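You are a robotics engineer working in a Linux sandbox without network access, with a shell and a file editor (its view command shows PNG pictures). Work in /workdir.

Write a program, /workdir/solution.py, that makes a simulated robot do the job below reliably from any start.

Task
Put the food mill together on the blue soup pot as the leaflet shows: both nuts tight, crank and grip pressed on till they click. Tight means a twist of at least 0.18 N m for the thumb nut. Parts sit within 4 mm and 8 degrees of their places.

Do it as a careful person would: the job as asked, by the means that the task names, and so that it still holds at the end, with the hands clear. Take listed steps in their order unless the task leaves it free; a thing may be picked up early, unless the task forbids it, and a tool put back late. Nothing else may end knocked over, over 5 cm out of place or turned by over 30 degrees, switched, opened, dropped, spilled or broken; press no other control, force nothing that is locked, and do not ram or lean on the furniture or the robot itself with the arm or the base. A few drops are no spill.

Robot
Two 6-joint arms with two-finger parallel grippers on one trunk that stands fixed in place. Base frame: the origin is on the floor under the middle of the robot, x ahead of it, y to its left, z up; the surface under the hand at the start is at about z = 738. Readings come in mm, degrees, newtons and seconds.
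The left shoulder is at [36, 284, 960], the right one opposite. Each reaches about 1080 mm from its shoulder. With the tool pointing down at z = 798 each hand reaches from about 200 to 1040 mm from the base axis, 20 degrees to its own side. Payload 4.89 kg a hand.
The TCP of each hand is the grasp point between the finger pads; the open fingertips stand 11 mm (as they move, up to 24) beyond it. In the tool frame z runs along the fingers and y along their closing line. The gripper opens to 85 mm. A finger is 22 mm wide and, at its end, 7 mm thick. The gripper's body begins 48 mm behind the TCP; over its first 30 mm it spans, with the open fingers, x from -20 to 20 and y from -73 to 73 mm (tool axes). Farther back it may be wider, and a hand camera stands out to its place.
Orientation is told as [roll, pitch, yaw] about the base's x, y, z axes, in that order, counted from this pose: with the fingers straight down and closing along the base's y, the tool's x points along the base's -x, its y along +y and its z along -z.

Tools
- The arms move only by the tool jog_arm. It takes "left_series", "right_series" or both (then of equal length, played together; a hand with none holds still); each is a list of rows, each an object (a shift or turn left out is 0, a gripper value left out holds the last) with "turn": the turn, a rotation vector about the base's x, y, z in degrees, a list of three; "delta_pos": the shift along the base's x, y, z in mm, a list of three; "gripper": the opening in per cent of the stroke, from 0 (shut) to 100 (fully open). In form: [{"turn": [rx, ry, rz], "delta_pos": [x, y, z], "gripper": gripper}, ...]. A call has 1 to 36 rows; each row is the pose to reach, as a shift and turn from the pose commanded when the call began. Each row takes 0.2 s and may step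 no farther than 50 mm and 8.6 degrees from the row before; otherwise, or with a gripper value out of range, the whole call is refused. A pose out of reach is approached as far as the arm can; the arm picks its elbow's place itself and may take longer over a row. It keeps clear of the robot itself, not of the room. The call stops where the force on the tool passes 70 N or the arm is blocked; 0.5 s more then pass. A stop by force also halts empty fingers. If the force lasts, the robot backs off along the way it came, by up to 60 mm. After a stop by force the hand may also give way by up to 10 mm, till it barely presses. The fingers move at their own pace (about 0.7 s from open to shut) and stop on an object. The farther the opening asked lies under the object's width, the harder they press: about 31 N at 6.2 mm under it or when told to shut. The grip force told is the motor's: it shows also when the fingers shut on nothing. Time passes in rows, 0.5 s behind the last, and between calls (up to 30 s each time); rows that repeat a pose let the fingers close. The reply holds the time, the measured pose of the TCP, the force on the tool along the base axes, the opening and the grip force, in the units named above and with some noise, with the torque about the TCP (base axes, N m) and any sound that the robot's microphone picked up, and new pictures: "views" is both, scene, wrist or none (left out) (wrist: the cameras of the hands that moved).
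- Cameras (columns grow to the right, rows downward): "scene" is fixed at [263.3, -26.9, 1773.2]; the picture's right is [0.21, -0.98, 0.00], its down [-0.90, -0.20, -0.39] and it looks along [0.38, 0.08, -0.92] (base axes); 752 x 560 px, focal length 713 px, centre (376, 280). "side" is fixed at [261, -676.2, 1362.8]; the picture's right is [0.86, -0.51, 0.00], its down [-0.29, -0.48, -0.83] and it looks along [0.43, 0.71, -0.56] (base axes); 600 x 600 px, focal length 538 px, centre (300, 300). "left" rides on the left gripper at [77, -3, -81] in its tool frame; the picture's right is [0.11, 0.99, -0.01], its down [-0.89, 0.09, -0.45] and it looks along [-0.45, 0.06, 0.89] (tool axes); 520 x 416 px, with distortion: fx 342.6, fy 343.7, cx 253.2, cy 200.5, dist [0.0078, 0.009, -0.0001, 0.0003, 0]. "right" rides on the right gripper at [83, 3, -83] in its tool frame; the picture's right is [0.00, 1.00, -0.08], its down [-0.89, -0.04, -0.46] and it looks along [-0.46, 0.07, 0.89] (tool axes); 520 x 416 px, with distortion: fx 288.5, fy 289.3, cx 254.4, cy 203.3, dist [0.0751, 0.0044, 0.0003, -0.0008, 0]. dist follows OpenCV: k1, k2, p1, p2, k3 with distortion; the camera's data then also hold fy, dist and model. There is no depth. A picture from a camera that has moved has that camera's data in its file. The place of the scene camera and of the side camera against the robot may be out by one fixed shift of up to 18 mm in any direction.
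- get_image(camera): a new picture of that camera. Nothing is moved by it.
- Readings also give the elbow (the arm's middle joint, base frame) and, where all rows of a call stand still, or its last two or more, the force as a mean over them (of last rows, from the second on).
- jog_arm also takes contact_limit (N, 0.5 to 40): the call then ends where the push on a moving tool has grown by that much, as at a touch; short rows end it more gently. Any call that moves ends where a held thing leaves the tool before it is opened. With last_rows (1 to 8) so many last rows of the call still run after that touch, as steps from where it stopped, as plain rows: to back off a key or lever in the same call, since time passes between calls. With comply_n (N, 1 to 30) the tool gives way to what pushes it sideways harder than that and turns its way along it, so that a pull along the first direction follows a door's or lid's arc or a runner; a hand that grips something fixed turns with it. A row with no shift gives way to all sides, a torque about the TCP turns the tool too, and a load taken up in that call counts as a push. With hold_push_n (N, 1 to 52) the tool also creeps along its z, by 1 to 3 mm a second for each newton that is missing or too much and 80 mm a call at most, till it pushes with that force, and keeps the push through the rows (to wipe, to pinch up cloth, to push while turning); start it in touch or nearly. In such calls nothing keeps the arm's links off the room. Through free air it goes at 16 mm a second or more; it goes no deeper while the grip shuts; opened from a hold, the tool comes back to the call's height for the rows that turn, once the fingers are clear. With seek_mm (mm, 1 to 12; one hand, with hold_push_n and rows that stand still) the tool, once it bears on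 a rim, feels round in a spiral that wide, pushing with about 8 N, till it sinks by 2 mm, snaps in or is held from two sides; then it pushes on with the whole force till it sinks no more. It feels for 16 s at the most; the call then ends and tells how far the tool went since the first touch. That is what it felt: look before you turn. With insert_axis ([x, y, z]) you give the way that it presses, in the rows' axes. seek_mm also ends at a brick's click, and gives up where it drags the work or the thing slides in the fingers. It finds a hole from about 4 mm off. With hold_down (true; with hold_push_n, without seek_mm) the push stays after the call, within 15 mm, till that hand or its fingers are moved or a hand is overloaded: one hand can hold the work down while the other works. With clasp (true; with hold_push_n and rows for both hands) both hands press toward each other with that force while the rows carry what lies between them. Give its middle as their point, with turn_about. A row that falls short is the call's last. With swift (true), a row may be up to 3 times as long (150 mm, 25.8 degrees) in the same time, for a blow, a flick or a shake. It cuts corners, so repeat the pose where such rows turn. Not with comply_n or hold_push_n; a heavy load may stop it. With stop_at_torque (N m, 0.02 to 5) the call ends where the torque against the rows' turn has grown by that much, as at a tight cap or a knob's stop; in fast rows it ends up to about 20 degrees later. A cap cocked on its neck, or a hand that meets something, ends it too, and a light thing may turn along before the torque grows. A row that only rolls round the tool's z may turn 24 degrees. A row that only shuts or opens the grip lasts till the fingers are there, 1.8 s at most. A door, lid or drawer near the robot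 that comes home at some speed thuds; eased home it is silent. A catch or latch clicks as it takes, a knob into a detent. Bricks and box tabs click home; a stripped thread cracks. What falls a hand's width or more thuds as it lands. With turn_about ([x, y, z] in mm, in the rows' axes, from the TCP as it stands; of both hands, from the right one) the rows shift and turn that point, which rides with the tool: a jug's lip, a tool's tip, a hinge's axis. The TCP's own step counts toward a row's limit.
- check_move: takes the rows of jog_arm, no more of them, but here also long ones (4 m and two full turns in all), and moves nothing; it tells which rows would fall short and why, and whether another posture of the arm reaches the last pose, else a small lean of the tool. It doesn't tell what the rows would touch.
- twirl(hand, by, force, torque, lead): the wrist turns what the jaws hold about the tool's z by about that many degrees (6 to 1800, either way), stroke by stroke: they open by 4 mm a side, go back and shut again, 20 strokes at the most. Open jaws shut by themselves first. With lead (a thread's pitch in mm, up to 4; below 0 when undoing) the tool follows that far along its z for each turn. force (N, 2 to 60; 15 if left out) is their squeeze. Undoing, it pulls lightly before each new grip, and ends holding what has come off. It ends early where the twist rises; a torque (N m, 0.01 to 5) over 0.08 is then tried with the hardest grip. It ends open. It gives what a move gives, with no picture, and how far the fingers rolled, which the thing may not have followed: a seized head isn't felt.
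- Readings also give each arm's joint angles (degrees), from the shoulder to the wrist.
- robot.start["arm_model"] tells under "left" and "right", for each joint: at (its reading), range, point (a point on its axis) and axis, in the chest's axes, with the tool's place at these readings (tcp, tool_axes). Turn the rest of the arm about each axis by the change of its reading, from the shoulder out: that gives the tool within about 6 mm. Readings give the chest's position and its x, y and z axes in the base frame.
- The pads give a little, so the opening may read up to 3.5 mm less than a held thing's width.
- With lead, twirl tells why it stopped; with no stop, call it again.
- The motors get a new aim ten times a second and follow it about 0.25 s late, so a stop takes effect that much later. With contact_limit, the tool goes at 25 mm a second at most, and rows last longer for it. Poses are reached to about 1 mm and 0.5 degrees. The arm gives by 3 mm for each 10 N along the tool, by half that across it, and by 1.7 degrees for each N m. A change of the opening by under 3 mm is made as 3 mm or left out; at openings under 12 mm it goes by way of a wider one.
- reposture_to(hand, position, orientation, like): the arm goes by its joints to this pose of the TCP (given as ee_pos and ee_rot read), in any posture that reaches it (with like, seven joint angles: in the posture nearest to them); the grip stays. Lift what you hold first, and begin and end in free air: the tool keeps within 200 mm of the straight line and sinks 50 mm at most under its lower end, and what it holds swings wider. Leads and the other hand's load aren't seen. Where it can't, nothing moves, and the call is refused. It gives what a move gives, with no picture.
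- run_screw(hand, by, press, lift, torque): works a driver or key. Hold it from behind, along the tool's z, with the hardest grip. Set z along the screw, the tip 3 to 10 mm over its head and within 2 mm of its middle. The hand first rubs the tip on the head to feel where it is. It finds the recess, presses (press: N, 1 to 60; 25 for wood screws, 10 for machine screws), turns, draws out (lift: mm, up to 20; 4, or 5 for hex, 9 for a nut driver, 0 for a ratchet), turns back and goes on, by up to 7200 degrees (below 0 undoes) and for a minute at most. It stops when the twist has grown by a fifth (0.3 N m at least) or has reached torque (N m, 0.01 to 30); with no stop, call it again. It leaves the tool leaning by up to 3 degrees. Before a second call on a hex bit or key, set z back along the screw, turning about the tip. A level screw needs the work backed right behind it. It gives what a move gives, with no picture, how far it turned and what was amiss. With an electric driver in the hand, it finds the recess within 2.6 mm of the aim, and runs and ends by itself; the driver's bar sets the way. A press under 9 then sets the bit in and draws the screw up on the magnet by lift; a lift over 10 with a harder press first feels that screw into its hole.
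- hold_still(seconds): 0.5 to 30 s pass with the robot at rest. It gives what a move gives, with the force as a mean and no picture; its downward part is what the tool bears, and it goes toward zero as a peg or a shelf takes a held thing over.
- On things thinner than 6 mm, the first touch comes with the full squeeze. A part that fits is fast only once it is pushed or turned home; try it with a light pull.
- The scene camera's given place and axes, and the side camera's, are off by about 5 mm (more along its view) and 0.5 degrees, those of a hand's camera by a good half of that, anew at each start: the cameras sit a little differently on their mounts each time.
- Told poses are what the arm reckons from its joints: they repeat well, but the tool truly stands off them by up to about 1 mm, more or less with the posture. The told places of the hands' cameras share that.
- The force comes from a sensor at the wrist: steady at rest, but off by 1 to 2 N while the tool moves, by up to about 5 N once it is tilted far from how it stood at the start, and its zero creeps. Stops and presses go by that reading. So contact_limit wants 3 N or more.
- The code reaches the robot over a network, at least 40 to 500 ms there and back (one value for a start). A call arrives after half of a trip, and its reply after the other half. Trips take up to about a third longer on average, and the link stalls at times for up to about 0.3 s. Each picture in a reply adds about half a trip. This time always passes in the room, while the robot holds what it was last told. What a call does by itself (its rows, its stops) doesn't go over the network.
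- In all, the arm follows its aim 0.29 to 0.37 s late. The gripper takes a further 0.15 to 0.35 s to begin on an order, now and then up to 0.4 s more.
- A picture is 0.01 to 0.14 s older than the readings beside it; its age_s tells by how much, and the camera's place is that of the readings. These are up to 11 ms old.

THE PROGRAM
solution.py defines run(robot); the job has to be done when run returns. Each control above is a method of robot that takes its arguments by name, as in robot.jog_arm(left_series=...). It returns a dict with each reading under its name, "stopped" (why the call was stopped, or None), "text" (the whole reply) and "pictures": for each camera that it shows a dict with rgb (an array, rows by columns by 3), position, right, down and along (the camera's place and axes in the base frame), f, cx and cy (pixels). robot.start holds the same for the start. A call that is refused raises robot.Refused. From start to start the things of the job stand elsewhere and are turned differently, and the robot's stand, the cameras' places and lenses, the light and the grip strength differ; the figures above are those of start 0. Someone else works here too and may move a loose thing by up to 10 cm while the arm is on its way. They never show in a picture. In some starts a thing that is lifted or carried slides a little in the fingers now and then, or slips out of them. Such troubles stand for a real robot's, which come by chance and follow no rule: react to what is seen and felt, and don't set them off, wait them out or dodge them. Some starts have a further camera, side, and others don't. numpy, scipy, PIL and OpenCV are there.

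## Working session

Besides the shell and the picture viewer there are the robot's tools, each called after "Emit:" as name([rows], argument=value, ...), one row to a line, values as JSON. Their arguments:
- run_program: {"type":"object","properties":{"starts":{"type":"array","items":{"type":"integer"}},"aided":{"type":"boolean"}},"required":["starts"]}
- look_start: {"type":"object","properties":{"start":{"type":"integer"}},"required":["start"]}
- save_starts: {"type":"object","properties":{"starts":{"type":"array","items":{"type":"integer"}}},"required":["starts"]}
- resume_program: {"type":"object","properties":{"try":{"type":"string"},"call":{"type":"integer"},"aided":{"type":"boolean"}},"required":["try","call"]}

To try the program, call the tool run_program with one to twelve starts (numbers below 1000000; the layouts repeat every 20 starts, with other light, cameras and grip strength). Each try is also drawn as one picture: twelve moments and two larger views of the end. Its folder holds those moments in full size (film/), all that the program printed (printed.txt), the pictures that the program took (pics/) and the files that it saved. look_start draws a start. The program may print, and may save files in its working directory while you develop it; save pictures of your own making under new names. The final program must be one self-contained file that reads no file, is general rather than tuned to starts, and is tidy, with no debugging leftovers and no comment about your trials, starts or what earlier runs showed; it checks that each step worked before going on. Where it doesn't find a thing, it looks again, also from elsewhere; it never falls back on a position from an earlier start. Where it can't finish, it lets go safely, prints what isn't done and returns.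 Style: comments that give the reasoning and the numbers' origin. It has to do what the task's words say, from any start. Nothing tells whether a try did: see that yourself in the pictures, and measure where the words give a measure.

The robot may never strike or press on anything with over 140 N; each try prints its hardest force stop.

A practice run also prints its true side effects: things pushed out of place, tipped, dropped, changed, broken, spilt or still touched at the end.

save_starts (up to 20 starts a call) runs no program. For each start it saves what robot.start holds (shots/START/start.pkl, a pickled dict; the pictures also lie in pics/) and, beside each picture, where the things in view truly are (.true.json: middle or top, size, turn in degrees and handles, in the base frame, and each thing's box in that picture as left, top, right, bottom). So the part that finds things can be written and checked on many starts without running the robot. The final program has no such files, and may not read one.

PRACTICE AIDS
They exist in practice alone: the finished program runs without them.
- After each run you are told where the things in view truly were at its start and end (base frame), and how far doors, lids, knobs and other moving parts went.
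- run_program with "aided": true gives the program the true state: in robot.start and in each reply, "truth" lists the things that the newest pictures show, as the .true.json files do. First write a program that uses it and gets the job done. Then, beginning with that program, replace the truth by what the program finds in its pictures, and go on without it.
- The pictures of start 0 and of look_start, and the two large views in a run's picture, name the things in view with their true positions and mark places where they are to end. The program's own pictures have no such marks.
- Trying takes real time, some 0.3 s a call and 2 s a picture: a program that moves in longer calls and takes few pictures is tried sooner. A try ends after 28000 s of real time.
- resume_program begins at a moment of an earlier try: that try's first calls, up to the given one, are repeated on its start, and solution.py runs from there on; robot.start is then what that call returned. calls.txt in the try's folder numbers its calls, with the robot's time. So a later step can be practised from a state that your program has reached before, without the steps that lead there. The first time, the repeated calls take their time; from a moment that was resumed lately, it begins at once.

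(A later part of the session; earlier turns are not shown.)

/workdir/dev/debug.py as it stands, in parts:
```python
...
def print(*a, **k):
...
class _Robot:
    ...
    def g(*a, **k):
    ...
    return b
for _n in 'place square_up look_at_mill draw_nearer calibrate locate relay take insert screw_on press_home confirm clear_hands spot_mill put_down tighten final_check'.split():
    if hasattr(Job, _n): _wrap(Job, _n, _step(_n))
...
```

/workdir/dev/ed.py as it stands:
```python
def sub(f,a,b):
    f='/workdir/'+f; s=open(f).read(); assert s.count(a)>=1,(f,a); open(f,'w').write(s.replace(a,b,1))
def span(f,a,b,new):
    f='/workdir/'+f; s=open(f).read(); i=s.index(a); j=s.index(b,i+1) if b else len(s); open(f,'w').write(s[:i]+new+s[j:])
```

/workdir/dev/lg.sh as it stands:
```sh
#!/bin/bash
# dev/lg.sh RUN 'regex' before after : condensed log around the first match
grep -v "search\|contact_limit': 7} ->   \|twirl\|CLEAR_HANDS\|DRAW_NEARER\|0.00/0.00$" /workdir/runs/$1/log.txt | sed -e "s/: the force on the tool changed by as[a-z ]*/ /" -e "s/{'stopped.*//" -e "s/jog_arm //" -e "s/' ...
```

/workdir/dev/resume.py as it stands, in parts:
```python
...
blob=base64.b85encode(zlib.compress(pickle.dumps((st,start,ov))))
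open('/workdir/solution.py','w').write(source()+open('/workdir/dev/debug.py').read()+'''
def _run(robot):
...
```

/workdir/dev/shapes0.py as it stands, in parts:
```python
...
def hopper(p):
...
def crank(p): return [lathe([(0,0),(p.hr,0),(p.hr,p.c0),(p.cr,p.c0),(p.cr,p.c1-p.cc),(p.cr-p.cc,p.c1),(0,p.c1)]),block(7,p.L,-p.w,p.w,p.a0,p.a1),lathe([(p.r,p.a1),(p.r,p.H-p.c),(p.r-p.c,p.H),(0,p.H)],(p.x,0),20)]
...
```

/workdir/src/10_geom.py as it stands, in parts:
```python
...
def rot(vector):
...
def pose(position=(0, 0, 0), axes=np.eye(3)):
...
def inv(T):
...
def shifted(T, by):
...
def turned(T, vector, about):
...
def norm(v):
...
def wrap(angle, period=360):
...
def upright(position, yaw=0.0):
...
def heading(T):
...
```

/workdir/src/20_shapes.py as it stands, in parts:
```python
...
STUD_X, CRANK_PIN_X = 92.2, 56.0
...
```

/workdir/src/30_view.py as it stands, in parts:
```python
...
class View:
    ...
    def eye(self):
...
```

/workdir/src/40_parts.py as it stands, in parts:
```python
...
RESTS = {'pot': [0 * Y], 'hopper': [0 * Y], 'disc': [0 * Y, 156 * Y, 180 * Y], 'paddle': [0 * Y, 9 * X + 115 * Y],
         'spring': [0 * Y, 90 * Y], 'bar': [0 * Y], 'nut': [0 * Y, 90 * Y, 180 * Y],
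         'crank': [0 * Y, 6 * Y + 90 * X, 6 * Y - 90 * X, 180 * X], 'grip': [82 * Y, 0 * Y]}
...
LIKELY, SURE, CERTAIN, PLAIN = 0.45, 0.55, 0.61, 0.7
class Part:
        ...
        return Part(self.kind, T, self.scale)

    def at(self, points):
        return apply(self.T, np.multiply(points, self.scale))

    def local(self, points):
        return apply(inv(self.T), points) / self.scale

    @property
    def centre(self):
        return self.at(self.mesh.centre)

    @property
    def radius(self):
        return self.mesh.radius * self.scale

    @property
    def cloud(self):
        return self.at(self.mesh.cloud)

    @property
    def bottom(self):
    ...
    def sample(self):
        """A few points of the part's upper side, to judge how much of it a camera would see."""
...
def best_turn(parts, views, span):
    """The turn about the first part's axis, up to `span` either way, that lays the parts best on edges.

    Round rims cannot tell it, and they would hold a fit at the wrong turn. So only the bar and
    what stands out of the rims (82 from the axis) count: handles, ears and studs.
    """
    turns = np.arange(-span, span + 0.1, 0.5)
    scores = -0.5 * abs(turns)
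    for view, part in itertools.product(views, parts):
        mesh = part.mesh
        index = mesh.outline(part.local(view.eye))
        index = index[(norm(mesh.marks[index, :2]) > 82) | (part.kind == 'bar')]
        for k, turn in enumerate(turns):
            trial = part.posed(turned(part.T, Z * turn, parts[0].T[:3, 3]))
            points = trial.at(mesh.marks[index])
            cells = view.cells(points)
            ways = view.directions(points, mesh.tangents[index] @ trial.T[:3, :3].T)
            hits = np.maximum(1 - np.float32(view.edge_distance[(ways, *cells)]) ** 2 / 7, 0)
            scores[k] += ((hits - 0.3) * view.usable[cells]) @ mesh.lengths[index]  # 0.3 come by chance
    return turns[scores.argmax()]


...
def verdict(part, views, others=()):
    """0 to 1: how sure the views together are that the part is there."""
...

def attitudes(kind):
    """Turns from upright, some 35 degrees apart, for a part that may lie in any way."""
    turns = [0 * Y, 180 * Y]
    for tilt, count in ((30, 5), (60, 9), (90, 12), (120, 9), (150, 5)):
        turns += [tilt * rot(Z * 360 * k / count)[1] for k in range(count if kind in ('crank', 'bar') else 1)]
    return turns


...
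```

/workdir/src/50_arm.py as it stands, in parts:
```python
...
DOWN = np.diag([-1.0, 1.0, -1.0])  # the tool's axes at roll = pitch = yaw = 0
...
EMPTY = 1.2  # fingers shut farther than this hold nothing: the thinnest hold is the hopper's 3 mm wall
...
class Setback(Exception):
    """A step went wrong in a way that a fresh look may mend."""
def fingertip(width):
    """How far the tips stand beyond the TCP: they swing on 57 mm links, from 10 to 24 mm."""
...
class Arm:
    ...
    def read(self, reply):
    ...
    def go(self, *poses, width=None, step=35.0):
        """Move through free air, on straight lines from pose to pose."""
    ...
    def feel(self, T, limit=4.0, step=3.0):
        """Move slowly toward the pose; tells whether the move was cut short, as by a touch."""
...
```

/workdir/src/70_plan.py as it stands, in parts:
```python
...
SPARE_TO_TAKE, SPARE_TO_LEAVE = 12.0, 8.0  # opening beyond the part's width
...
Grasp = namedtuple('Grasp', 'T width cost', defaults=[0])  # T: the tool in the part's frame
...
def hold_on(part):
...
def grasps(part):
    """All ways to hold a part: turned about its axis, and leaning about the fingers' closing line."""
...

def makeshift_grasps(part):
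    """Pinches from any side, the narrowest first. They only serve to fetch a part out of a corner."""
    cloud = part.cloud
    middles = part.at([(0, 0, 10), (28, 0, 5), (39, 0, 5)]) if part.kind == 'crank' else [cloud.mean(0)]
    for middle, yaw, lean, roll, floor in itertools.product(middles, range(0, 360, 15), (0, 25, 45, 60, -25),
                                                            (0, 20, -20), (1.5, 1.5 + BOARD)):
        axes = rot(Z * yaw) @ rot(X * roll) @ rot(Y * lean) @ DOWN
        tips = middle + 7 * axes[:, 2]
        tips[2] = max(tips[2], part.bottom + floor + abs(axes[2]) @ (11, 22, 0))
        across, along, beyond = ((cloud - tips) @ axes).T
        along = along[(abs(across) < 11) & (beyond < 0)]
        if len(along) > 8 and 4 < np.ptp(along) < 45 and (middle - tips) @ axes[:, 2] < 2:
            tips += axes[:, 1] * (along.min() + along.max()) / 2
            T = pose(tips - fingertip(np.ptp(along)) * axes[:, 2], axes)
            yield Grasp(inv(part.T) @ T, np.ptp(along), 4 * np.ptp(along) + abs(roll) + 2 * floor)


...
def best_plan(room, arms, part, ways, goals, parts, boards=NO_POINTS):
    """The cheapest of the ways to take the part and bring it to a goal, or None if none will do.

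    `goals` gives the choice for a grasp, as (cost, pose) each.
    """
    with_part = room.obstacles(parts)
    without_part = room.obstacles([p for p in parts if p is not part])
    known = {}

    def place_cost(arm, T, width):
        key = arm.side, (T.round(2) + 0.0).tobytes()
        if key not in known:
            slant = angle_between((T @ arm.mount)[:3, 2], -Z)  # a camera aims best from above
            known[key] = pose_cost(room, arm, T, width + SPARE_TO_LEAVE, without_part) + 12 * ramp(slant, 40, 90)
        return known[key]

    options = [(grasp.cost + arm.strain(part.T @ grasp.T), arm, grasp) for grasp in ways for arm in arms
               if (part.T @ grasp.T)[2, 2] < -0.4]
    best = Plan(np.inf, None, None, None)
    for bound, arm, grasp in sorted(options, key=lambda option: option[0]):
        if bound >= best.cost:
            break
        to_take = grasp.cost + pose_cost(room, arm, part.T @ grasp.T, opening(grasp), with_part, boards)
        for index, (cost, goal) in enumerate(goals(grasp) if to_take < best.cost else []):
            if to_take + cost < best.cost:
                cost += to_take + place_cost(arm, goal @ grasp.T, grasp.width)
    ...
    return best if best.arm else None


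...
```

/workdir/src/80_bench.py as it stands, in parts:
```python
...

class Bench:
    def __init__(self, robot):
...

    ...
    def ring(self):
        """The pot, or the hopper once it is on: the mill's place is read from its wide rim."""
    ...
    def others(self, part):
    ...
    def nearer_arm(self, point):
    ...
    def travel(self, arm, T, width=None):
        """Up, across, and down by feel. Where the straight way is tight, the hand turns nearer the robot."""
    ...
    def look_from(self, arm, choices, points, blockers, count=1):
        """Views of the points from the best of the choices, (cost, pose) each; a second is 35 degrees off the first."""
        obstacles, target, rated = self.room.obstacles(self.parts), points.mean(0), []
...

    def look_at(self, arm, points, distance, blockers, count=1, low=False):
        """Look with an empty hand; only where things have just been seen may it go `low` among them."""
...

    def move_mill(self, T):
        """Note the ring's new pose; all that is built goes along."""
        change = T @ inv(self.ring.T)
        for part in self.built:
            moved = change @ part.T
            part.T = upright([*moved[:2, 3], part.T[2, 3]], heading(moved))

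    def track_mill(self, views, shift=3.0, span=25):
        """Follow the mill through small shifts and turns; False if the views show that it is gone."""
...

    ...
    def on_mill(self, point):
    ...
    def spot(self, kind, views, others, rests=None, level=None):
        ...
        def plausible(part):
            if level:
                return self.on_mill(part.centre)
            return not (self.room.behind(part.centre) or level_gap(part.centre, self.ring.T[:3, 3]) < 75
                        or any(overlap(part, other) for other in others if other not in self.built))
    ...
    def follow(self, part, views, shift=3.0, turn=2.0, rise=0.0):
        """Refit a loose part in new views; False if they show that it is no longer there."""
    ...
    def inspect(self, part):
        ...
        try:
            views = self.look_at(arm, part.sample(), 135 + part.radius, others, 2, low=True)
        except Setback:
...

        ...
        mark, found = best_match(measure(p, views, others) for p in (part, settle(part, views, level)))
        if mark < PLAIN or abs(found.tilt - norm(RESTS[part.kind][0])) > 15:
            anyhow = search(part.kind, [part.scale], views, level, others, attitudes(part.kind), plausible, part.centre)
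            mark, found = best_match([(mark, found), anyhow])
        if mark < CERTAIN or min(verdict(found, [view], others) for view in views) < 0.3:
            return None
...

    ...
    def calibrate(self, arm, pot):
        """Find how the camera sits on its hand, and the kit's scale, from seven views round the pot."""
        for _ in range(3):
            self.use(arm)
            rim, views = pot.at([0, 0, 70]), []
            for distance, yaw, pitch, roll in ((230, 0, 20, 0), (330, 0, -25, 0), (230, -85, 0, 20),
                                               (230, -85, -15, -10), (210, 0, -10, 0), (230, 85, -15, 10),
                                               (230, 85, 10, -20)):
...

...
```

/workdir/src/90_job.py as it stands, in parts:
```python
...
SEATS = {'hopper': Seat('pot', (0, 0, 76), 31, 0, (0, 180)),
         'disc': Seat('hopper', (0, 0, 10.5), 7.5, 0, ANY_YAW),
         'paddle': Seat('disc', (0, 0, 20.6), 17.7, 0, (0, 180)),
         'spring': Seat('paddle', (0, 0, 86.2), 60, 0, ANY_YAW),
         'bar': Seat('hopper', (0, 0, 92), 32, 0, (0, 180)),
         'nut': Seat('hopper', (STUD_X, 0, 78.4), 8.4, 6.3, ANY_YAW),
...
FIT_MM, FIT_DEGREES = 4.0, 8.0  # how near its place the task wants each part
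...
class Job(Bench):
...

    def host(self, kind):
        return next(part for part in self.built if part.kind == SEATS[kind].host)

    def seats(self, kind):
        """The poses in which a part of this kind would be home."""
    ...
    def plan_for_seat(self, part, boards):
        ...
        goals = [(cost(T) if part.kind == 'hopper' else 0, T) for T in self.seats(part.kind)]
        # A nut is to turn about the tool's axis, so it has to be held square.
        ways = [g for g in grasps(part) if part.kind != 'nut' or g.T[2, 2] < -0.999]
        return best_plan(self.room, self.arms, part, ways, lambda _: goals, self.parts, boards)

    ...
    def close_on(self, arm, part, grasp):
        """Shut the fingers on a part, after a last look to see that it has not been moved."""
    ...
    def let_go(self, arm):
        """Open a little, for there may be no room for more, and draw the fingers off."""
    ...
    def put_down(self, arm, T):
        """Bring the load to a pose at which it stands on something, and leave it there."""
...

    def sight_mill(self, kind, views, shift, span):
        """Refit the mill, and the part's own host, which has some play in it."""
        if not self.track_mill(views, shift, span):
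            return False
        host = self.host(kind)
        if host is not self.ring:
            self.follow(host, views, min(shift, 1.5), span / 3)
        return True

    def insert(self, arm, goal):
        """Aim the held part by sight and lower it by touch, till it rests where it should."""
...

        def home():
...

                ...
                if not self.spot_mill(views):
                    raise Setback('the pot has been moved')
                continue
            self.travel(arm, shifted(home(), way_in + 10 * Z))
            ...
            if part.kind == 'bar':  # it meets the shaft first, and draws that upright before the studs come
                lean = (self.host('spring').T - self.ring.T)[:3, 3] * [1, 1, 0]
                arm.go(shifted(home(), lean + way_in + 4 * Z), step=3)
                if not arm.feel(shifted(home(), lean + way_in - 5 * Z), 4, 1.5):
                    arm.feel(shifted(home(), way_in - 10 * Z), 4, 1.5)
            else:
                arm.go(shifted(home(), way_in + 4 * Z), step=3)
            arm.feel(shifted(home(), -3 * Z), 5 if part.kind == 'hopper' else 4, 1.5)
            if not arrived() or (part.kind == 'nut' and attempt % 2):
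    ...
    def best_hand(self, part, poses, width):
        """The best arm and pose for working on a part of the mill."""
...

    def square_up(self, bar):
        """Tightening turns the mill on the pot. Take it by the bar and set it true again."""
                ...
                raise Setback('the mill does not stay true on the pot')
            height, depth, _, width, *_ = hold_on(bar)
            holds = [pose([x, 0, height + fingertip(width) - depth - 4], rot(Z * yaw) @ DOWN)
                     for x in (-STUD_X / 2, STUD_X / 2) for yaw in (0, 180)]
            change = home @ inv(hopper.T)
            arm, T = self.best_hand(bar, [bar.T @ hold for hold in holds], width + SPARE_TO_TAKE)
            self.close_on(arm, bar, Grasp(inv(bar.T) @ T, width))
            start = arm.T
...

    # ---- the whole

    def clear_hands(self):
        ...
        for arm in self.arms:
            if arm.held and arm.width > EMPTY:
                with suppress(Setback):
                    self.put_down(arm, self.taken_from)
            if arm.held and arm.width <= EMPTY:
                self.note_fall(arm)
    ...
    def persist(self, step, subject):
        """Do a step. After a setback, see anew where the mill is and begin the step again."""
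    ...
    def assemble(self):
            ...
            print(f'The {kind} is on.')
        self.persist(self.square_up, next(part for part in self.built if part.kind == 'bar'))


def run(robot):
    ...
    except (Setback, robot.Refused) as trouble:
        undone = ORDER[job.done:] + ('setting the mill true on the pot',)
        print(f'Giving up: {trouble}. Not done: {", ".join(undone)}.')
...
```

```bash
cd /workdir && grep -n "Trying again\|Giving" runs/026_start168/log.txt; awk '/TAKE.*grip/{f=1} f' runs/026_start168/log.txt | grep -v "search" | sed -e "s/: the force on the tool changed by as[a-z ]*/ /" -e "s/{'stopped.*//" -e "s/jog_arm //" -e "s/'contact_limit': //" -e "s/  */ /g" | cut -c1-170 | head -90
```

```text
86:Trying again: the paddle has slipped out of the fingers.
105:Trying again: the paddle has slipped out of the fingers.
259:Trying again: the nut has slipped out of the fingers.
378:Trying again: the left arm fell short.
434:Trying again: the grip does not sit in its place.
503:Trying again: the grip is nowhere to be seen.
572:Trying again: the grip is nowhere to be seen.
641:Trying again: the grip is nowhere to be seen.
711:Giving up: the grip is nowhere to be seen. Not done: grip, setting the mill true on the pot.
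TAKE #469 t=0 cpu=86 left grip[637.5 220.1 752.4] y-73.9 t82.0
 #471 {7} -> pos [578.1, 184.5, 802.2] F [-2.0, -0.5, 0.8] w 38.4 
 follow #472 grip True d [ 0.9 0.5 -0.1] [0. 0. 0.] 0.94/1.00
 #473 {5} -> pos [605.0, 200.7, 769.5] F [-1.9, -0.7, 0.8] w 38.4 
 #475 {12} -> pos [605.0, 201.2, 794.0] F [-1.5, -0.7, -0.4] w 26.5 
 held #476 grip shift [-0.7 -0.4 -0.1] turn [-0. 0.1 -0. ] sup 0.97/0.69
INSERT #476 t=0 cpu=86 left
 held #478 grip shift [-0. -0. -0.] turn [-0. 0. -0.] sup 0.93/0.66
 held #480 grip shift [-0. 0. -0.] turn [0. 0. 0.] sup 0.77/0.66
 refit #480 hopper [723.1 -80.1] -111.7 d [ 0.4 -0.6] -0.2 0.80/0.69
 follow #480 crank True d [1.1 0.2 0. ] [ 0. 0. -0.5] 0.62/1.00 0.82/0.94
 #482 {7} -> pos [709.0, -120.4, 926.2] F [0.6, -0.6, 0.8] w 25.8 
 held #484 grip shift [ 3.1 0. -3.7] turn [ 0. -0. 0.] sup 0.78/0.56
 refit #484 hopper [722.9 -79.4] -111.7 d [-0.2 0.7] -0.0 0.78/0.07
 follow #484 crank True d [0. 0. 0.] [0. 0. 0.] 0.75/0.41
 #486 {4} -> stopped in row 4 (left hand) [708.8, -120.1, 915.4] F [0.9, -1.2, 2.6] w 25.8 
 #487 {'hold_push_n': 6, 'seek_mm': 3, 'insert_axis': [0, 0, -1]} -> pos [710.5, -121.3, 914.6] F [1.3, -0.4, 4.6] w 25.8 {'the left tool went since the first touch': [2.
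 #488 {20} -> pos [710.1, -121.7, 936.0] F [1.1, -0.7, 0.2] w 25.8 
 held #490 grip shift [-3.6 0. 4.3] turn [0. 0. 0.] sup 0.82/0.62
 #492 {7} -> pos [619.1, -30.1, 926.2] F [1.0, -0.9, 0.9] w 25.8 
 held #493 grip shift [-0. 0. -0.] turn [0. 0. 0.] sup 0.78/0.66
 refit #493 hopper [723.6 -81.3] -111.6 d [ 0.4 -1.3] 0.1 0.84/0.70
 follow #493 crank True d [0.3 0.3 0. ] [ 0. 0. -0.7] 0.67/1.00 0.81/0.96
 #495 {7} -> pos [709.5, -120.9, 927.2] F [0.8, -1.1, 1.2] w 25.8 
 held #497 grip shift [ 13.7 -0. -16.4] turn [-0. -0. 0.] sup 0.46/0.50
 refit #497 hopper [723.3 -80.5] -111.7 d [-0.2 0.9] -0.1 0.78/0.06
 follow #497 crank True d [0. 0. 0.] [0. 0. 0.] 0.73/0.44
Trying again: the left arm fell short.
CLEAR_HANDS #498 t=1402 cpu=88
PUT_DOWN #498 t=1402 cpu=88 left
 #500 {} -> thud pos [621.1, 213.0, 903.1] F [-2.0, -1.2, 0.7] w 34.3 
 #501 {10} -> pos [609.4, 206.0, 917.6] F [-0.9, -0.4, 0.1] w 34.3 
LOOK_AT_MILL #503 t=1414 cpu=88
 refit #506 hopper [723. -80.3] -111.8 d [-0.6 1. ] -0.2 0.81/0.68
PLACE #506 t=0 cpu=88 grip
LOCATE #506 t=0 cpu=88 grip[637.6 222.6 890.8] y-72.0 t82.9
 refit #509 hopper [723.9 -81.6] -111.4 d [ 0.9 -1.3] 0.4 0.73/0.49
 follow #509 grip False d [0. 0. 0.] [0. 0. 0.] 0.06/1.00
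LOOK_AT_MILL #511 t=0 cpu=89
 refit #516 hopper [723.3 -80.7] -111.6 d [-0.7 0.9] -0.2 0.80/1.38
 #531 {7} -> pos [395.4, 401.4, 803.2] F [0.3, -0.3, -0.5] w 85.3 
 #534 {7} -> pos [392.4, 391.3, 800.8] F [0.3, -0.8, -0.6] w 85.3 
 inspect grip[370.4 427.5 743.3] y-122.4 t82.0 0.86
 plan left cost 31 lean 20
TAKE #535 t=0 cpu=98 left grip[370.4 427.5 743.3] y-122.4 t82.0
 #537 {7} -> pos [424.0, 364.8, 782.8] F [-0.4, -0.5, -0.8] w 38.1 
 follow #538 grip True d [-0. 1.2 -0.7] [ 0. 0. -0.] 0.93/1.00
 #539 {5} -> pos [399.0, 397.5, 761.5] F [-0.6, -1.0, -1.0] w 38.1 
 #541 {12} -> pos [399.1, 397.3, 786.3] F [-0.8, -0.4, -1.5] w 25.5 
 held #542 grip shift [-0.5 1.2 -0. ] turn [-0.2 -0.5 -0.1] sup 0.94/0.73
INSERT #542 t=0 cpu=99 left
 held #544 grip shift [-0. 0. -0.] turn [-0. -0. -0.] sup 0.90/0.73
 held #546 grip shift [-0. -0. -0.] turn [ 0. -0. -0.] sup 0.90/0.73
 refit #546 hopper [723.3 -80.4] -111.8 d [-0. 0.2] -0.2 0.78/0.53
 follow #546 crank False d [0. 0. 0.] [0. 0. 0.] 0.28/1.00 0.28/0.99
 #548 {7} -> pos [692.7, -120.0, 930.5] F [0.3, -0.7, 0.7] w 25.5 
 held #550 grip shift [-0. 0. -0.] turn [-0. -0. -0.] sup 0.90/0.73
 refit #550 hopper [723.4 -80.2] -112.0 d [0.1 0.2] -0.2 0.76/0.33
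 follow #550 crank False d [0. 0. 0.] [0. 0. 0.] 0.30/0.95
 #552 {4} -> stopped in row 14 (left hand) [692.9, -120.1, 905.2] F [0.1, -0.4, 1.2] w 25.5 
 #554 {10} -> pos [688.2, -115.8, 923.9] F [0.8, 0.2, 0.3] w 33.3 
CONFIRM #556 t=1543 cpu=99 left grip[ 703.4 -128.3 860.6] y-81.8 t0.2
 refit #560 hopper [723.2 -80.1] -111.8 d [-0.2 0.2] 0.2 0.80/1.22
 confirm 0.21/2.00 grip[ 703.1 -127.9 861.7] y-81.7 t0.1
 built False grip[ 703.4 -128.3 860.6] y-81.8 t0.2
Trying again: the grip does not sit in its place.
CLEAR_HANDS #560 t=0 cpu=100
LOOK_AT_MILL #560 t=0 cpu=100
 refit #563 hopper [723.3 -80.3] -111.6 d [ 0.1 -0.3] 0.2 0.82/0.65
PLACE #563 t=0 cpu=100 grip
CONFIRM #563 t=0 cpu=100 right grip[ 703.4 -128.3 860.6] y-81.8 t0.2
 refit #567 hopper [722.8 -79.9] -111.5 d [-0.5 0.4] 0.2 0.83/1.30
 confirm 0.22/2.00 grip[ 703.9 -128.5 862.3] y-81.5 t0.2
 built False grip[ 703.4 -128.3 860.6] y-81.8 t0.2
LOCATE #567 t=0 cpu=101 grip[ 703.4 -128.3 860.6] y-81.8 t0.2
 refit #569 hopper [722.7 -80. ] -111.5 d [-0.2 -0. ] -0.0 0.78/0.68
 follow #569 grip False d [0. 0. 0.] [0. 0. 0.] 0.28/1.00
LOOK_AT_MILL #571 t=0 cpu=102
 refit #575 hopper [723. -80.1] -111.6 d [ 0.3 -0.2] -0.1 0.83/1.26
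Trying again: the grip is nowhere to be seen.
CLEAR_HANDS #630 t=0 cpu=116
LOOK_AT_MILL #630 t=0 cpu=116
 refit #633 hopper [723. -80.] -111.6 d [0.1 0.1] 0.0 0.82/0.65
PLACE #633 t=0 cpu=116 grip
CONFIRM #633 t=0 cpu=116 right grip[ 703.4 -128.3 860.6] y-81.8 t0.2
 refit #637 hopper [722.9 -79.8] -111.5 d [-0.1 0.2] 0.1 0.82/1.27
 confirm 0.21/2.00 grip[ 703.7 -128.5 862. ] y-81.4 t0.4
 built False grip[ 703.4 -128.3 860.6] y-81.8 t0.2
LOCATE #637 t=0 cpu=117 grip[ 703.4 -128.3 860.6] y-81.8 t0.2
 refit #639 hopper [722.7 -79.9] -111.5 d [-0.2 -0.1] 0.0 0.77/0.68
```

```bash
cd /workdir && cat > /tmp/e.py <<'EOF'
exec(open('/workdir/dev/ed.py').read())
# 1. identity
sub('src/40_parts.py','''def attitudes(kind):''','''def known(part, others):
    """Whether a find is merely one of the others seen again, as the one nut may be taken for the other."""
    return any(other.kind == part.kind and norm(other.centre - part.centre) < part.radius for other in others)


def attitudes(kind):''')
sub('src/80_bench.py','''                return self.on_mill(part.centre)
''','''                return self.on_mill(part.centre) and not known(part, others)
''')
sub('src/70_plan.py','''    known = {}
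''','''    costs = {}
''')
sub('src/70_plan.py','''        if key not in known:''','''        if key not in costs:''')
sub('src/70_plan.py','''            known[key] = pose_cost''','''            costs[key] = pose_cost''')
sub('src/70_plan.py','''        return known[key]''','''        return costs[key]''')
# 6. third view for odd attitudes
sub('src/40_parts.py','''    @property
    def tint(self):''','''    @property
    def lies_oddly(self):
        return abs(self.tilt - norm(RESTS[self.kind][0])) > 15

    @property
    def tint(self):''')
sub('src/80_bench.py','''others, 2, low=True)''','''others, 3 if part.lies_oddly else 2, low=True)''')
sub('src/80_bench.py','''        if mark < PLAIN or abs(found.tilt - norm(RESTS[part.kind][0])) > 15:''','''        if mark < PLAIN or found.lies_oddly:''')
sub('src/80_bench.py','''        if mark < CERTAIN or min(verdict(found, [view], others) for view in views) < 0.3:''',
'''        if mark < CERTAIN or sum(verdict(found, [view], others) > 0.3 for view in views) < 2 or known(found, others):''')
sub('src/80_bench.py','''(cost, pose) each; a second is 35 degrees off the first."""''','''(cost, pose) each, and 35 degrees apart."""''')
# 2. clear_hands
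sub('src/90_job.py','''            if arm.held and arm.width > EMPTY:
                with suppress(Setback):
                    self.put_down(arm, self.taken_from)
''','''            for _ in range(3):
                if arm.held and arm.width > EMPTY:
                    with suppress(Setback):
                        self.put_down(arm, self.taken_from)
''')
# 3. guarded
sub('src/90_job.py','''                lean = (self.host('spring').T - self.ring.T)[:3, 3] * [1, 1, 0]
                arm.go(shifted(home(), lean + way_in + 4 * Z), step=3)
                if not arm.feel(shifted(home(), lean + way_in - 5 * Z), 4, 1.5):
                    arm.feel(shifted(home(), way_in - 10 * Z), 4, 1.5)
            else:
                arm.go(shifted(home(), way_in + 4 * Z), step=3)
            arm.feel''','''                lean = (self.host('spring').T - self.ring.T)[:3, 3] * [1, 1, 0]
                arm.feel(shifted(home(), lean + way_in + 4 * Z), 7)
                if not arm.feel(shifted(home(), lean + way_in - 5 * Z), 4, 1.5):
                    arm.feel(shifted(home(), way_in - 10 * Z), 4, 1.5)
            else:
                arm.feel(shifted(home(), way_in + 4 * Z), 7)
            arm.feel''')
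# 4. sight_mill
span('src/90_job.py','    def sight_mill','    def insert','''    def sight_mill(self, kind, views, shift, span):
        """Refit the mill, and the part's own host, which has some play in it; False if either is not there."""
        if not self.track_mill(views, shift, span):
            return False
        host = self.host(kind)
        if host.kind == 'crank':  # it swings round at a touch
            host.T = host.T @ upright(0, best_turn([host], views, 6 * span))
        return host is self.ring or self.follow(host, views, min(shift, 1.5), span / 3)

''')
sub('src/90_job.py','''                    raise Setback('the pot has been moved')
                continue''','''                    raise Setback(f'the seat of the {part.kind} is not where it was')
                continue''')
sub('src/40_parts.py','''So only the bar and
    what stands out of the rims''','''So only the bar, the crank
    and what stands out of the rims''')
sub('src/40_parts.py','''(part.kind == 'bar')]
        for k''','''(part.kind in ('bar', 'crank'))]
        for k''')
# 5. crank back
span('src/90_job.py','''            height, depth, _, width, *_ = hold_on(bar)''','''    # ---- the whole''','''            height, depth, _, width, *_ = hold_on(bar)
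            holds = [pose([x, 0, height + fingertip(width) - depth - 4], rot(Z * yaw) @ DOWN)
                     for x in (-STUD_X / 2, STUD_X / 2) for yaw in (0, 180)]
            self.nudge(bar, holds, home @ inv(hopper.T), self.built[1:])

''')
sub('src/90_job.py','''    def square_up(self, bar):''','''    def nudge(self, part, holds, change, moving):
        """Take a part of the mill at the best of the holds and move it by feel, and the `moving` parts with it."""
        width = hold_on(part).width
        arm, T = self.best_hand(part, [part.T @ hold for hold in holds], width + SPARE_TO_TAKE)
        self.close_on(arm, part, Grasp(inv(part.T) @ T, width))
        start = arm.T
        arm.feel(change @ arm.aim, 12, 1)
        slide(moving, arm.T @ inv(start))
        self.let_go(arm)

    def swing_back(self, crank):
        """Putting on the grip may have turned the crank. Take it by its hub and lay it along the bar again."""
        for moves_left in range(2, -1, -1):
            views = self.look_at(self.nearer_arm(crank.centre), crank.sample(), 200, self.others(crank), 2)
            if not self.sight_mill('grip', views, 3, 15):
                raise Setback('the crank is not where it was')
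            turn = wrap(heading(self.ring.T) - heading(crank.T))
            print(f'The crank is {abs(turn):.1f} degrees off the bar.')
            if abs(turn) < FIT_DEGREES / 2:
                return
            if not moves_left:
                raise Setback('the crank does not stay along the bar')
            self.nudge(crank, [grasp.T for grasp in square_grasps(crank)],
                       turned(np.eye(4), Z * turn, crank.T[:3, 3]), self.built[-2:])

    def square_up(self, bar):''')
sub('src/90_job.py','''        # A nut is to turn about the tool's axis, so it has to be held square.
        ways = [g for g in grasps(part) if part.kind != 'nut' or g.T[2, 2] < -0.999]
''','''        ways = square_grasps(part) if part.kind == 'nut' else grasps(part)
''')
sub('src/70_plan.py','''def makeshift_grasps(part):''','''def square_grasps(part):
    """The grasps in which the part turns about the tool's own axis."""
    return [grasp for grasp in grasps(part) if grasp.T[2, 2] < -0.999]


def makeshift_grasps(part):''')
span('src/80_bench.py','''    def move_mill(self, T):''','''    def track_mill''','''    def move_mill(self, T):
        """Note the ring's new pose; all that is built goes along."""
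        slide(self.built, T @ inv(self.ring.T))

''')
sub('src/80_bench.py','''class Bench:''','''def slide(parts, change):
    """Note that upright parts have moved together; they keep their heights."""
    for part in parts:
        moved = change @ part.T
        part.T = upright([*moved[:2, 3], part.T[2, 3]], heading(moved))


class Bench:''')
sub('src/90_job.py','''        self.persist(self.square_up, next(part for part in self.built if part.kind == 'bar'))
''','''        self.persist(self.swing_back, self.fitted('crank'))
        self.persist(self.square_up, self.fitted('bar'))
''')
sub('src/90_job.py','''    def host(self, kind):
        return next(part for part in self.built if part.kind == SEATS[kind].host)
''','''    def fitted(self, kind):
        return next(part for part in self.built if part.kind == kind)

    def host(self, kind):
        return self.fitted(SEATS[kind].host)
''')
sub('src/90_job.py','''(self.host('spring').T - self.ring.T)''','''(self.fitted('paddle').T - self.ring.T)''')
sub('src/90_job.py','''('setting the mill true on the pot',)''','''('setting the crank and the mill true',)''')
sub('dev/debug.py','tighten final_check','tighten swing_back nudge')
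EOF
python3 /tmp/e.py && python3 build.py dev/debug.py && cat dev/chaos.py && cat dev/resume.py && grep -n "def heading" -A6 src/10_geom.py && grep -n "def turned" -A6 src/10_geom.py
```

```text
2094 lines

# practice only: let each part go once on its way, to see the recovery work
_ins = Job.insert; _seen = set()
def _chaos(job, arm, goal):
    rng = _S.setdefault('rng', np.random.default_rng(int(job.room.table * 1000) + _SEED))
    if job.done not in _seen and arm.held.kind in _KINDS:
        _seen.add(job.done)
        A = job.above(arm, arm.aim); way = (job.ring.centre - A[:3, 3]) * [1, 1, 0]
        far = min(rng.uniform(0, 160), norm(way) - 130)
        B = turned(shifted(A, unit(way) * far), rng.normal(0, 10, 3) * (arm.held.kind not in ('hopper',)), A[:3, 3])
        arm.go(A, B)
        _log('CHAOS', arm.held.kind, '#%d' % _S['calls'], B[:3, 3])
        v = unit(way) * rng.uniform(0, 22); held, arm.held = arm.held, None
        arm.jog([arm.drawn_in(shifted(arm.aim, v * k)) for k in (1, 2, 3)], arm.width + 14)
        arm.held = held; arm.fingers(0)
    return _ins(job, arm, goal)
Job.insert = _chaos
"""python3 dev/resume.py RUN STATECALL script.py : solution.py that restores the job's state and runs script's go(job)."""
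import sys,pickle,base64,zlib
sys.path.insert(0,'/workdir'); from build import source
d=pickle.load(open('/workdir/runs/%s/views.pkl'%sys.argv[1],'rb')); n=int(sys.argv[2])
st=d['states'].get(n) or [v for v in d['views'] if v['call']==n][0]['state']
start={k:v for k,v in d['start'].items() if k!='pictures'}; start['pictures']={k:dict(v,rgb=None) for k,v in d['start']['pictures'].items() if k in('left','right')}
ov=[dict(v,state=None) for v in d['views'][:8]] if len(sys.argv)>4 else []
blob=base64.b85encode(zlib.compress(pickle.dumps((st,start,ov))))
open('/workdir/solution.py','w').write(source()+open('/workdir/dev/debug.py').read()+'''
def _run(robot):
    import base64,zlib
    st,start,ov=_pickle.loads(zlib.decompress(base64.b85decode(%r)))
    for p in start['pictures'].values(): p['rgb']=np.zeros((416,520,3),np.uint8)
    now=robot.start; robot.start=start; job=Job(robot); job.done=st['done']; job.front=440; job.taken_from=st.get('taken_from')
    job.built=[Part(*a) for a in st['built']]; job.loose=[Part(*a) for a in st['loose']]
    job.room.table,job.room.walls,job.room.points=st['room']; job.room.leaflet=cKDTree(job.room.points)
    for a,s in zip(job.arms,st['arms']):
        a.__dict__.update(s); a.held=s['held'] and Part(*s['held']); a.read(now); a.aim=a.T
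    for v in ov:
        im=cv2.imdecode(v['png'],-1); job.overviews.append(View(im[...,:3].copy(),im[...,3].copy(),v['K'],v['told'],job.arms[v['side']=='right']))
    go(job)
'''%blob+open(sys.argv[3]).read())
78:def heading(T):
79-    return bearing(T[:3, 0])
80-
81-
82-def level_gap(a, b):
83-    return norm((a - b)[..., :2])
84-
45:def turned(T, vector, about):
46-    return pose(about - rot(vector) @ about, rot(vector)) @ T
47-
48-
49-def norm(v):
50-    return np.sqrt(np.einsum('...i,...i', v, v))
51-
```

```bash
cd /workdir && cat > /tmp/e.py <<'EOF'
exec(open('/workdir/dev/ed.py').read())
sub('src/90_job.py','''            turn = wrap(heading(self.ring.T) - heading(crank.T))
''','''            self.fitted('grip').T = self.seats('grip')[0]
            turn = wrap(heading(self.ring.T) - heading(crank.T))
''')
sub('src/90_job.py','''crank.T[:3, 3]), self.built[-2:])''','''crank.T[:3, 3]), [crank, self.fitted('grip')])''')
EOF
python3 /tmp/e.py; cat > /tmp/go.py <<'EOF'
def go(job):
    job.assemble()
    for arm in job.arms: job.travel(arm, arm.park)
EOF
python3 dev/resume.py 026_start168 506 /tmp/go.py ov
```

```text
(no output)
```

Emit:
resume_program(try="026_start168", call=506, aided=true)

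```text
start 168: the program ran to its end; ended at 1705 s after 121 calls; force stops 0; side effects: none; picture: runs/027_start168/film.png
truly, at the start (base frame, mm): blue soup pot middle [724.0, -82.0, 769.0], turned -105.0 degrees; mill hopper middle [786.0, 194.0, 780.0], turned -66.0 degrees; sieve disc middle [807.0, -286.0, 753.0], turned -150.0 degrees; mill paddle middle [808.0, -464.0, 783.0], turned -136.0 degrees; mill spring middle [587.0, 178.0, 756.0], turned 64.0 degrees; bridge bar middle [670.0, -343.0, 747.0], turned -28.0 degrees; thumb nut middle [624.0, -403.0, 750.0], turned 42.0 degrees; thumb nut middle [558.0, -420.0, 750.0], turned 40.0 degrees; mill crank middle [703.0, -482.0, 745.0], turned -12.0 degrees; red crank grip middle [621.0, 211.0, 755.0], turned 100.0 degrees; cherry board middle [706.0, -327.0, 738.0], turned -99.0 degrees; beech board middle [746.0, 211.0, 738.0], turned -107.0 degrees
truly, at the end (base frame, mm): blue soup pot middle [724.0, -82.0, 769.0], turned -105.0 degrees; mill hopper middle [694.0, -74.0, 814.0], turned -105.0 degrees; sieve disc middle [723.0, -81.0, 790.0], turned -129.0 degrees; mill paddle middle [723.0, -81.0, 823.0], turned -104.0 degrees; mill spring middle [723.0, -81.0, 820.0], turned 8.0 degrees; bridge bar middle [723.0, -81.0, 838.0], turned 75.0 degrees; thumb nut middle [746.0, 2.0, 850.0], turned -28.0 degrees; thumb nut middle [701.0, -166.0, 850.0], turned -58.0 degrees; mill crank middle [716.0, -106.0, 864.0], turned -104.0 degrees; red crank grip middle [710.0, -132.0, 880.0], turned -24.0 degrees
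SUM done 9 calls 121 pics 33 cpu 22
```

```bash
cd /workdir && bash dev/lg.sh 027_start168 'INSERT' 0 70 | grep -v held
```

```text
INSERT #36 t=0 cpu=13 left
 refit #40 hopper [723.2 -80.5] -111.8 d [0. 0.3] -0.2 0.76/0.61
 follow #40 crank True d [ 0.2 -0.7 0. ] [ 0. 0. -0.9] 0.71/1.00 0.82/0.90
 refit #44 hopper [723.3 -80.3] -111.9 d [0.1 0.3] -0.0 0.76/0.45
 follow #44 crank True d [ 0.2 -0.2 0. ] [0. 0. 0.] 0.78/0.95
 #46 {4} -> stopped in row 15 (left hand) [684.0, -117.9, 905.2] F [0.4, -0.7, 1.0] w 26.5 
 #48 {10} -> pos [678.6, -114.0, 923.9] F [0.3, -0.4, 0.5] w 34.7 
CONFIRM #50 t=1545 cpu=14 left grip[ 690.1 -121.2 861.4] y-22.0 t0.2
 refit #54 hopper [723.2 -80.4] -111.9 d [-0.1 -0.1] 0.0 0.75/1.26
 confirm 0.77/2.00 grip[ 689.4 -120.3 862.6] y-22.5 t1.0
 built True grip[ 689.4 -120.3 859.3] y-22.5 t0.0
PRESS_HOME #54 t=0 cpu=15 grip[ 689.4 -120.3 859.3] y-22.5 t0.0
 refit #57 hopper [723.2 -80.2] -111.6 d [0. 0.2] 0.2 0.80/0.61
 #61 {4} -> stopped in row 6 (right hand) [689.2, -120.4, 924.1] F [0.5, 0.3, 0.9] w 0.0 
 #66 {} -> snap pos [690.0, -120.6, 922.5] F [-3.5, -3.1, 17.7] w 0.0 
 #69 {10} -> pos [689.8, -119.5, 961.0] F [0.2, 0.4, -0.6] w 16.0 
The grip is on.
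SWING_BACK #71 t=1589 cpu=16 crank[724.2 -79.7 851.6] y-129.8 t0.0
 refit #75 hopper [722.9 -80.2] -111.5 d [-0.4 -0.1] 0.1 0.78/1.23
 follow #75 crank True d [-0.3 0.6 0. ] [0. 0. 0.4] 0.77/0.69 0.77/0.76
The crank is 16.8 degrees off the bar.
NUDGE #75 t=0 cpu=17 crank[723.6 -79.1 851.6] y-128.3 t0.0
 refit #77 hopper [723.2 -80.4] -111.6 d [ 0.3 -0.2] -0.1 0.79/0.58
 #78 {5} -> pos [724.1, -79.1, 877.6] F [0.5, 0.1, 0.7] w 35.4 
 #80 {12} -> pos [724.2, -78.9, 877.6] F [0.2, 0.3, 0.3] w 22.4 
 #82 {10} -> pos [724.2, -79.2, 897.3] F [0.3, 0.1, -0.7] w 30.9 
 refit #88 hopper [722.8 -80.2] -111.6 d [-0.4 0.2] 0.1 0.82/1.34
 follow #88 crank True d [-1.1 -1.2 0. ] [0. 0. 0.5] 0.62/0.84 0.71/0.83
The crank is 10.2 degrees off the bar.
NUDGE #88 t=0 cpu=18 crank[722.3 -80.1 851.6] y-121.8 t0.0
 refit #90 hopper [722.9 -80.6] -111.6 d [ 0.2 -0.4] -0.1 0.82/0.59
 #91 {5} -> pos [722.4, -80.0, 877.8] F [0.6, 0.4, 0.3] w 34.3 
 #93 {12} -> pos [722.2, -80.2, 877.8] F [0.3, -0.1, 0.9] w 22.4 
 #95 {10} -> pos [722.1, -80.4, 897.6] F [0.3, 0.1, 0.0] w 31.3 
 refit #101 hopper [722.8 -80.1] -111.5 d [-0.1 0.5] 0.1 0.80/1.27
 follow #101 crank True d [0.1 0.6 0. ] [0. 0. 0.3] 0.81/0.63 0.82/0.74
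The crank is 0.8 degrees off the bar.
SQUARE_UP #101 t=0 cpu=20 bar[722.3 -80.8 832.7] y-111.8 t0.0
 refit #105 hopper [723. -79.6] -111.8 d [0.2 0.6] -0.3 0.73/1.04
 refit #105 pot [723.7 -80.8] 74.8 d [ 0.7 -0.1] 6.2 0.64/0.62
The mill is 1.4 mm and 6.6 degrees off its place on the pot.
NUDGE #105 t=0 cpu=21 bar[722.5 -80.2 832.7] y-112.1 t0.0
 refit #108 hopper [723.7 -80.7] -111.3 d [ 0.7 -1.1] 0.5 0.73/0.51
 #109 {5} -> pos [740.1, -38.5, 853.4] F [-0.6, 0.3, 0.4] w 36.7 
 #111 {12} -> pos [735.5, -38.0, 853.5] F [0.7, 0.9, 0.3] w 24.5 
 #113 {10} -> pos [735.5, -38.2, 873.2] F [0.9, 0.2, -0.7] w 33.3 
 refit #119 hopper [724.1 -80.8] -105.0 d [-0.3 0.5] -0.4 0.71/1.05
 refit #119 pot [723.6 -80.8] 75.0 d [-0.4 0.6] 0.1 0.54/0.64
The mill is 0.4 mm and 0.0 degrees off its place on the pot.
SUM done 9 calls 121 pics 33 cpu 22
```

```bash
cd /workdir && cat > /tmp/e.py <<'EOF'
exec(open('/workdir/dev/ed.py').read())
sub('src/90_job.py','''        self.persist(self.swing_back, self.fitted('crank'))
        self.persist(self.square_up, self.fitted('bar'))
''','''        self.persist(self.square_up, self.fitted('bar'))
        self.persist(self.swing_back, self.fitted('crank'))
''')
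sub('src/90_job.py','''('setting the crank and the mill true',)''','''('setting the mill and the crank true',)''')
s=open('/workdir/src/90_job.py').read()
i=s.index('    def swing_back'); j=s.index('    def square_up'); k=s.index('    # ---- the whole')
open('/workdir/src/90_job.py','w').write(s[:i]+s[j:k]+s[i:j]+s[k:])
EOF
python3 /tmp/e.py; python3 build.py dev/debug.py
```

```text
2095 lines
```

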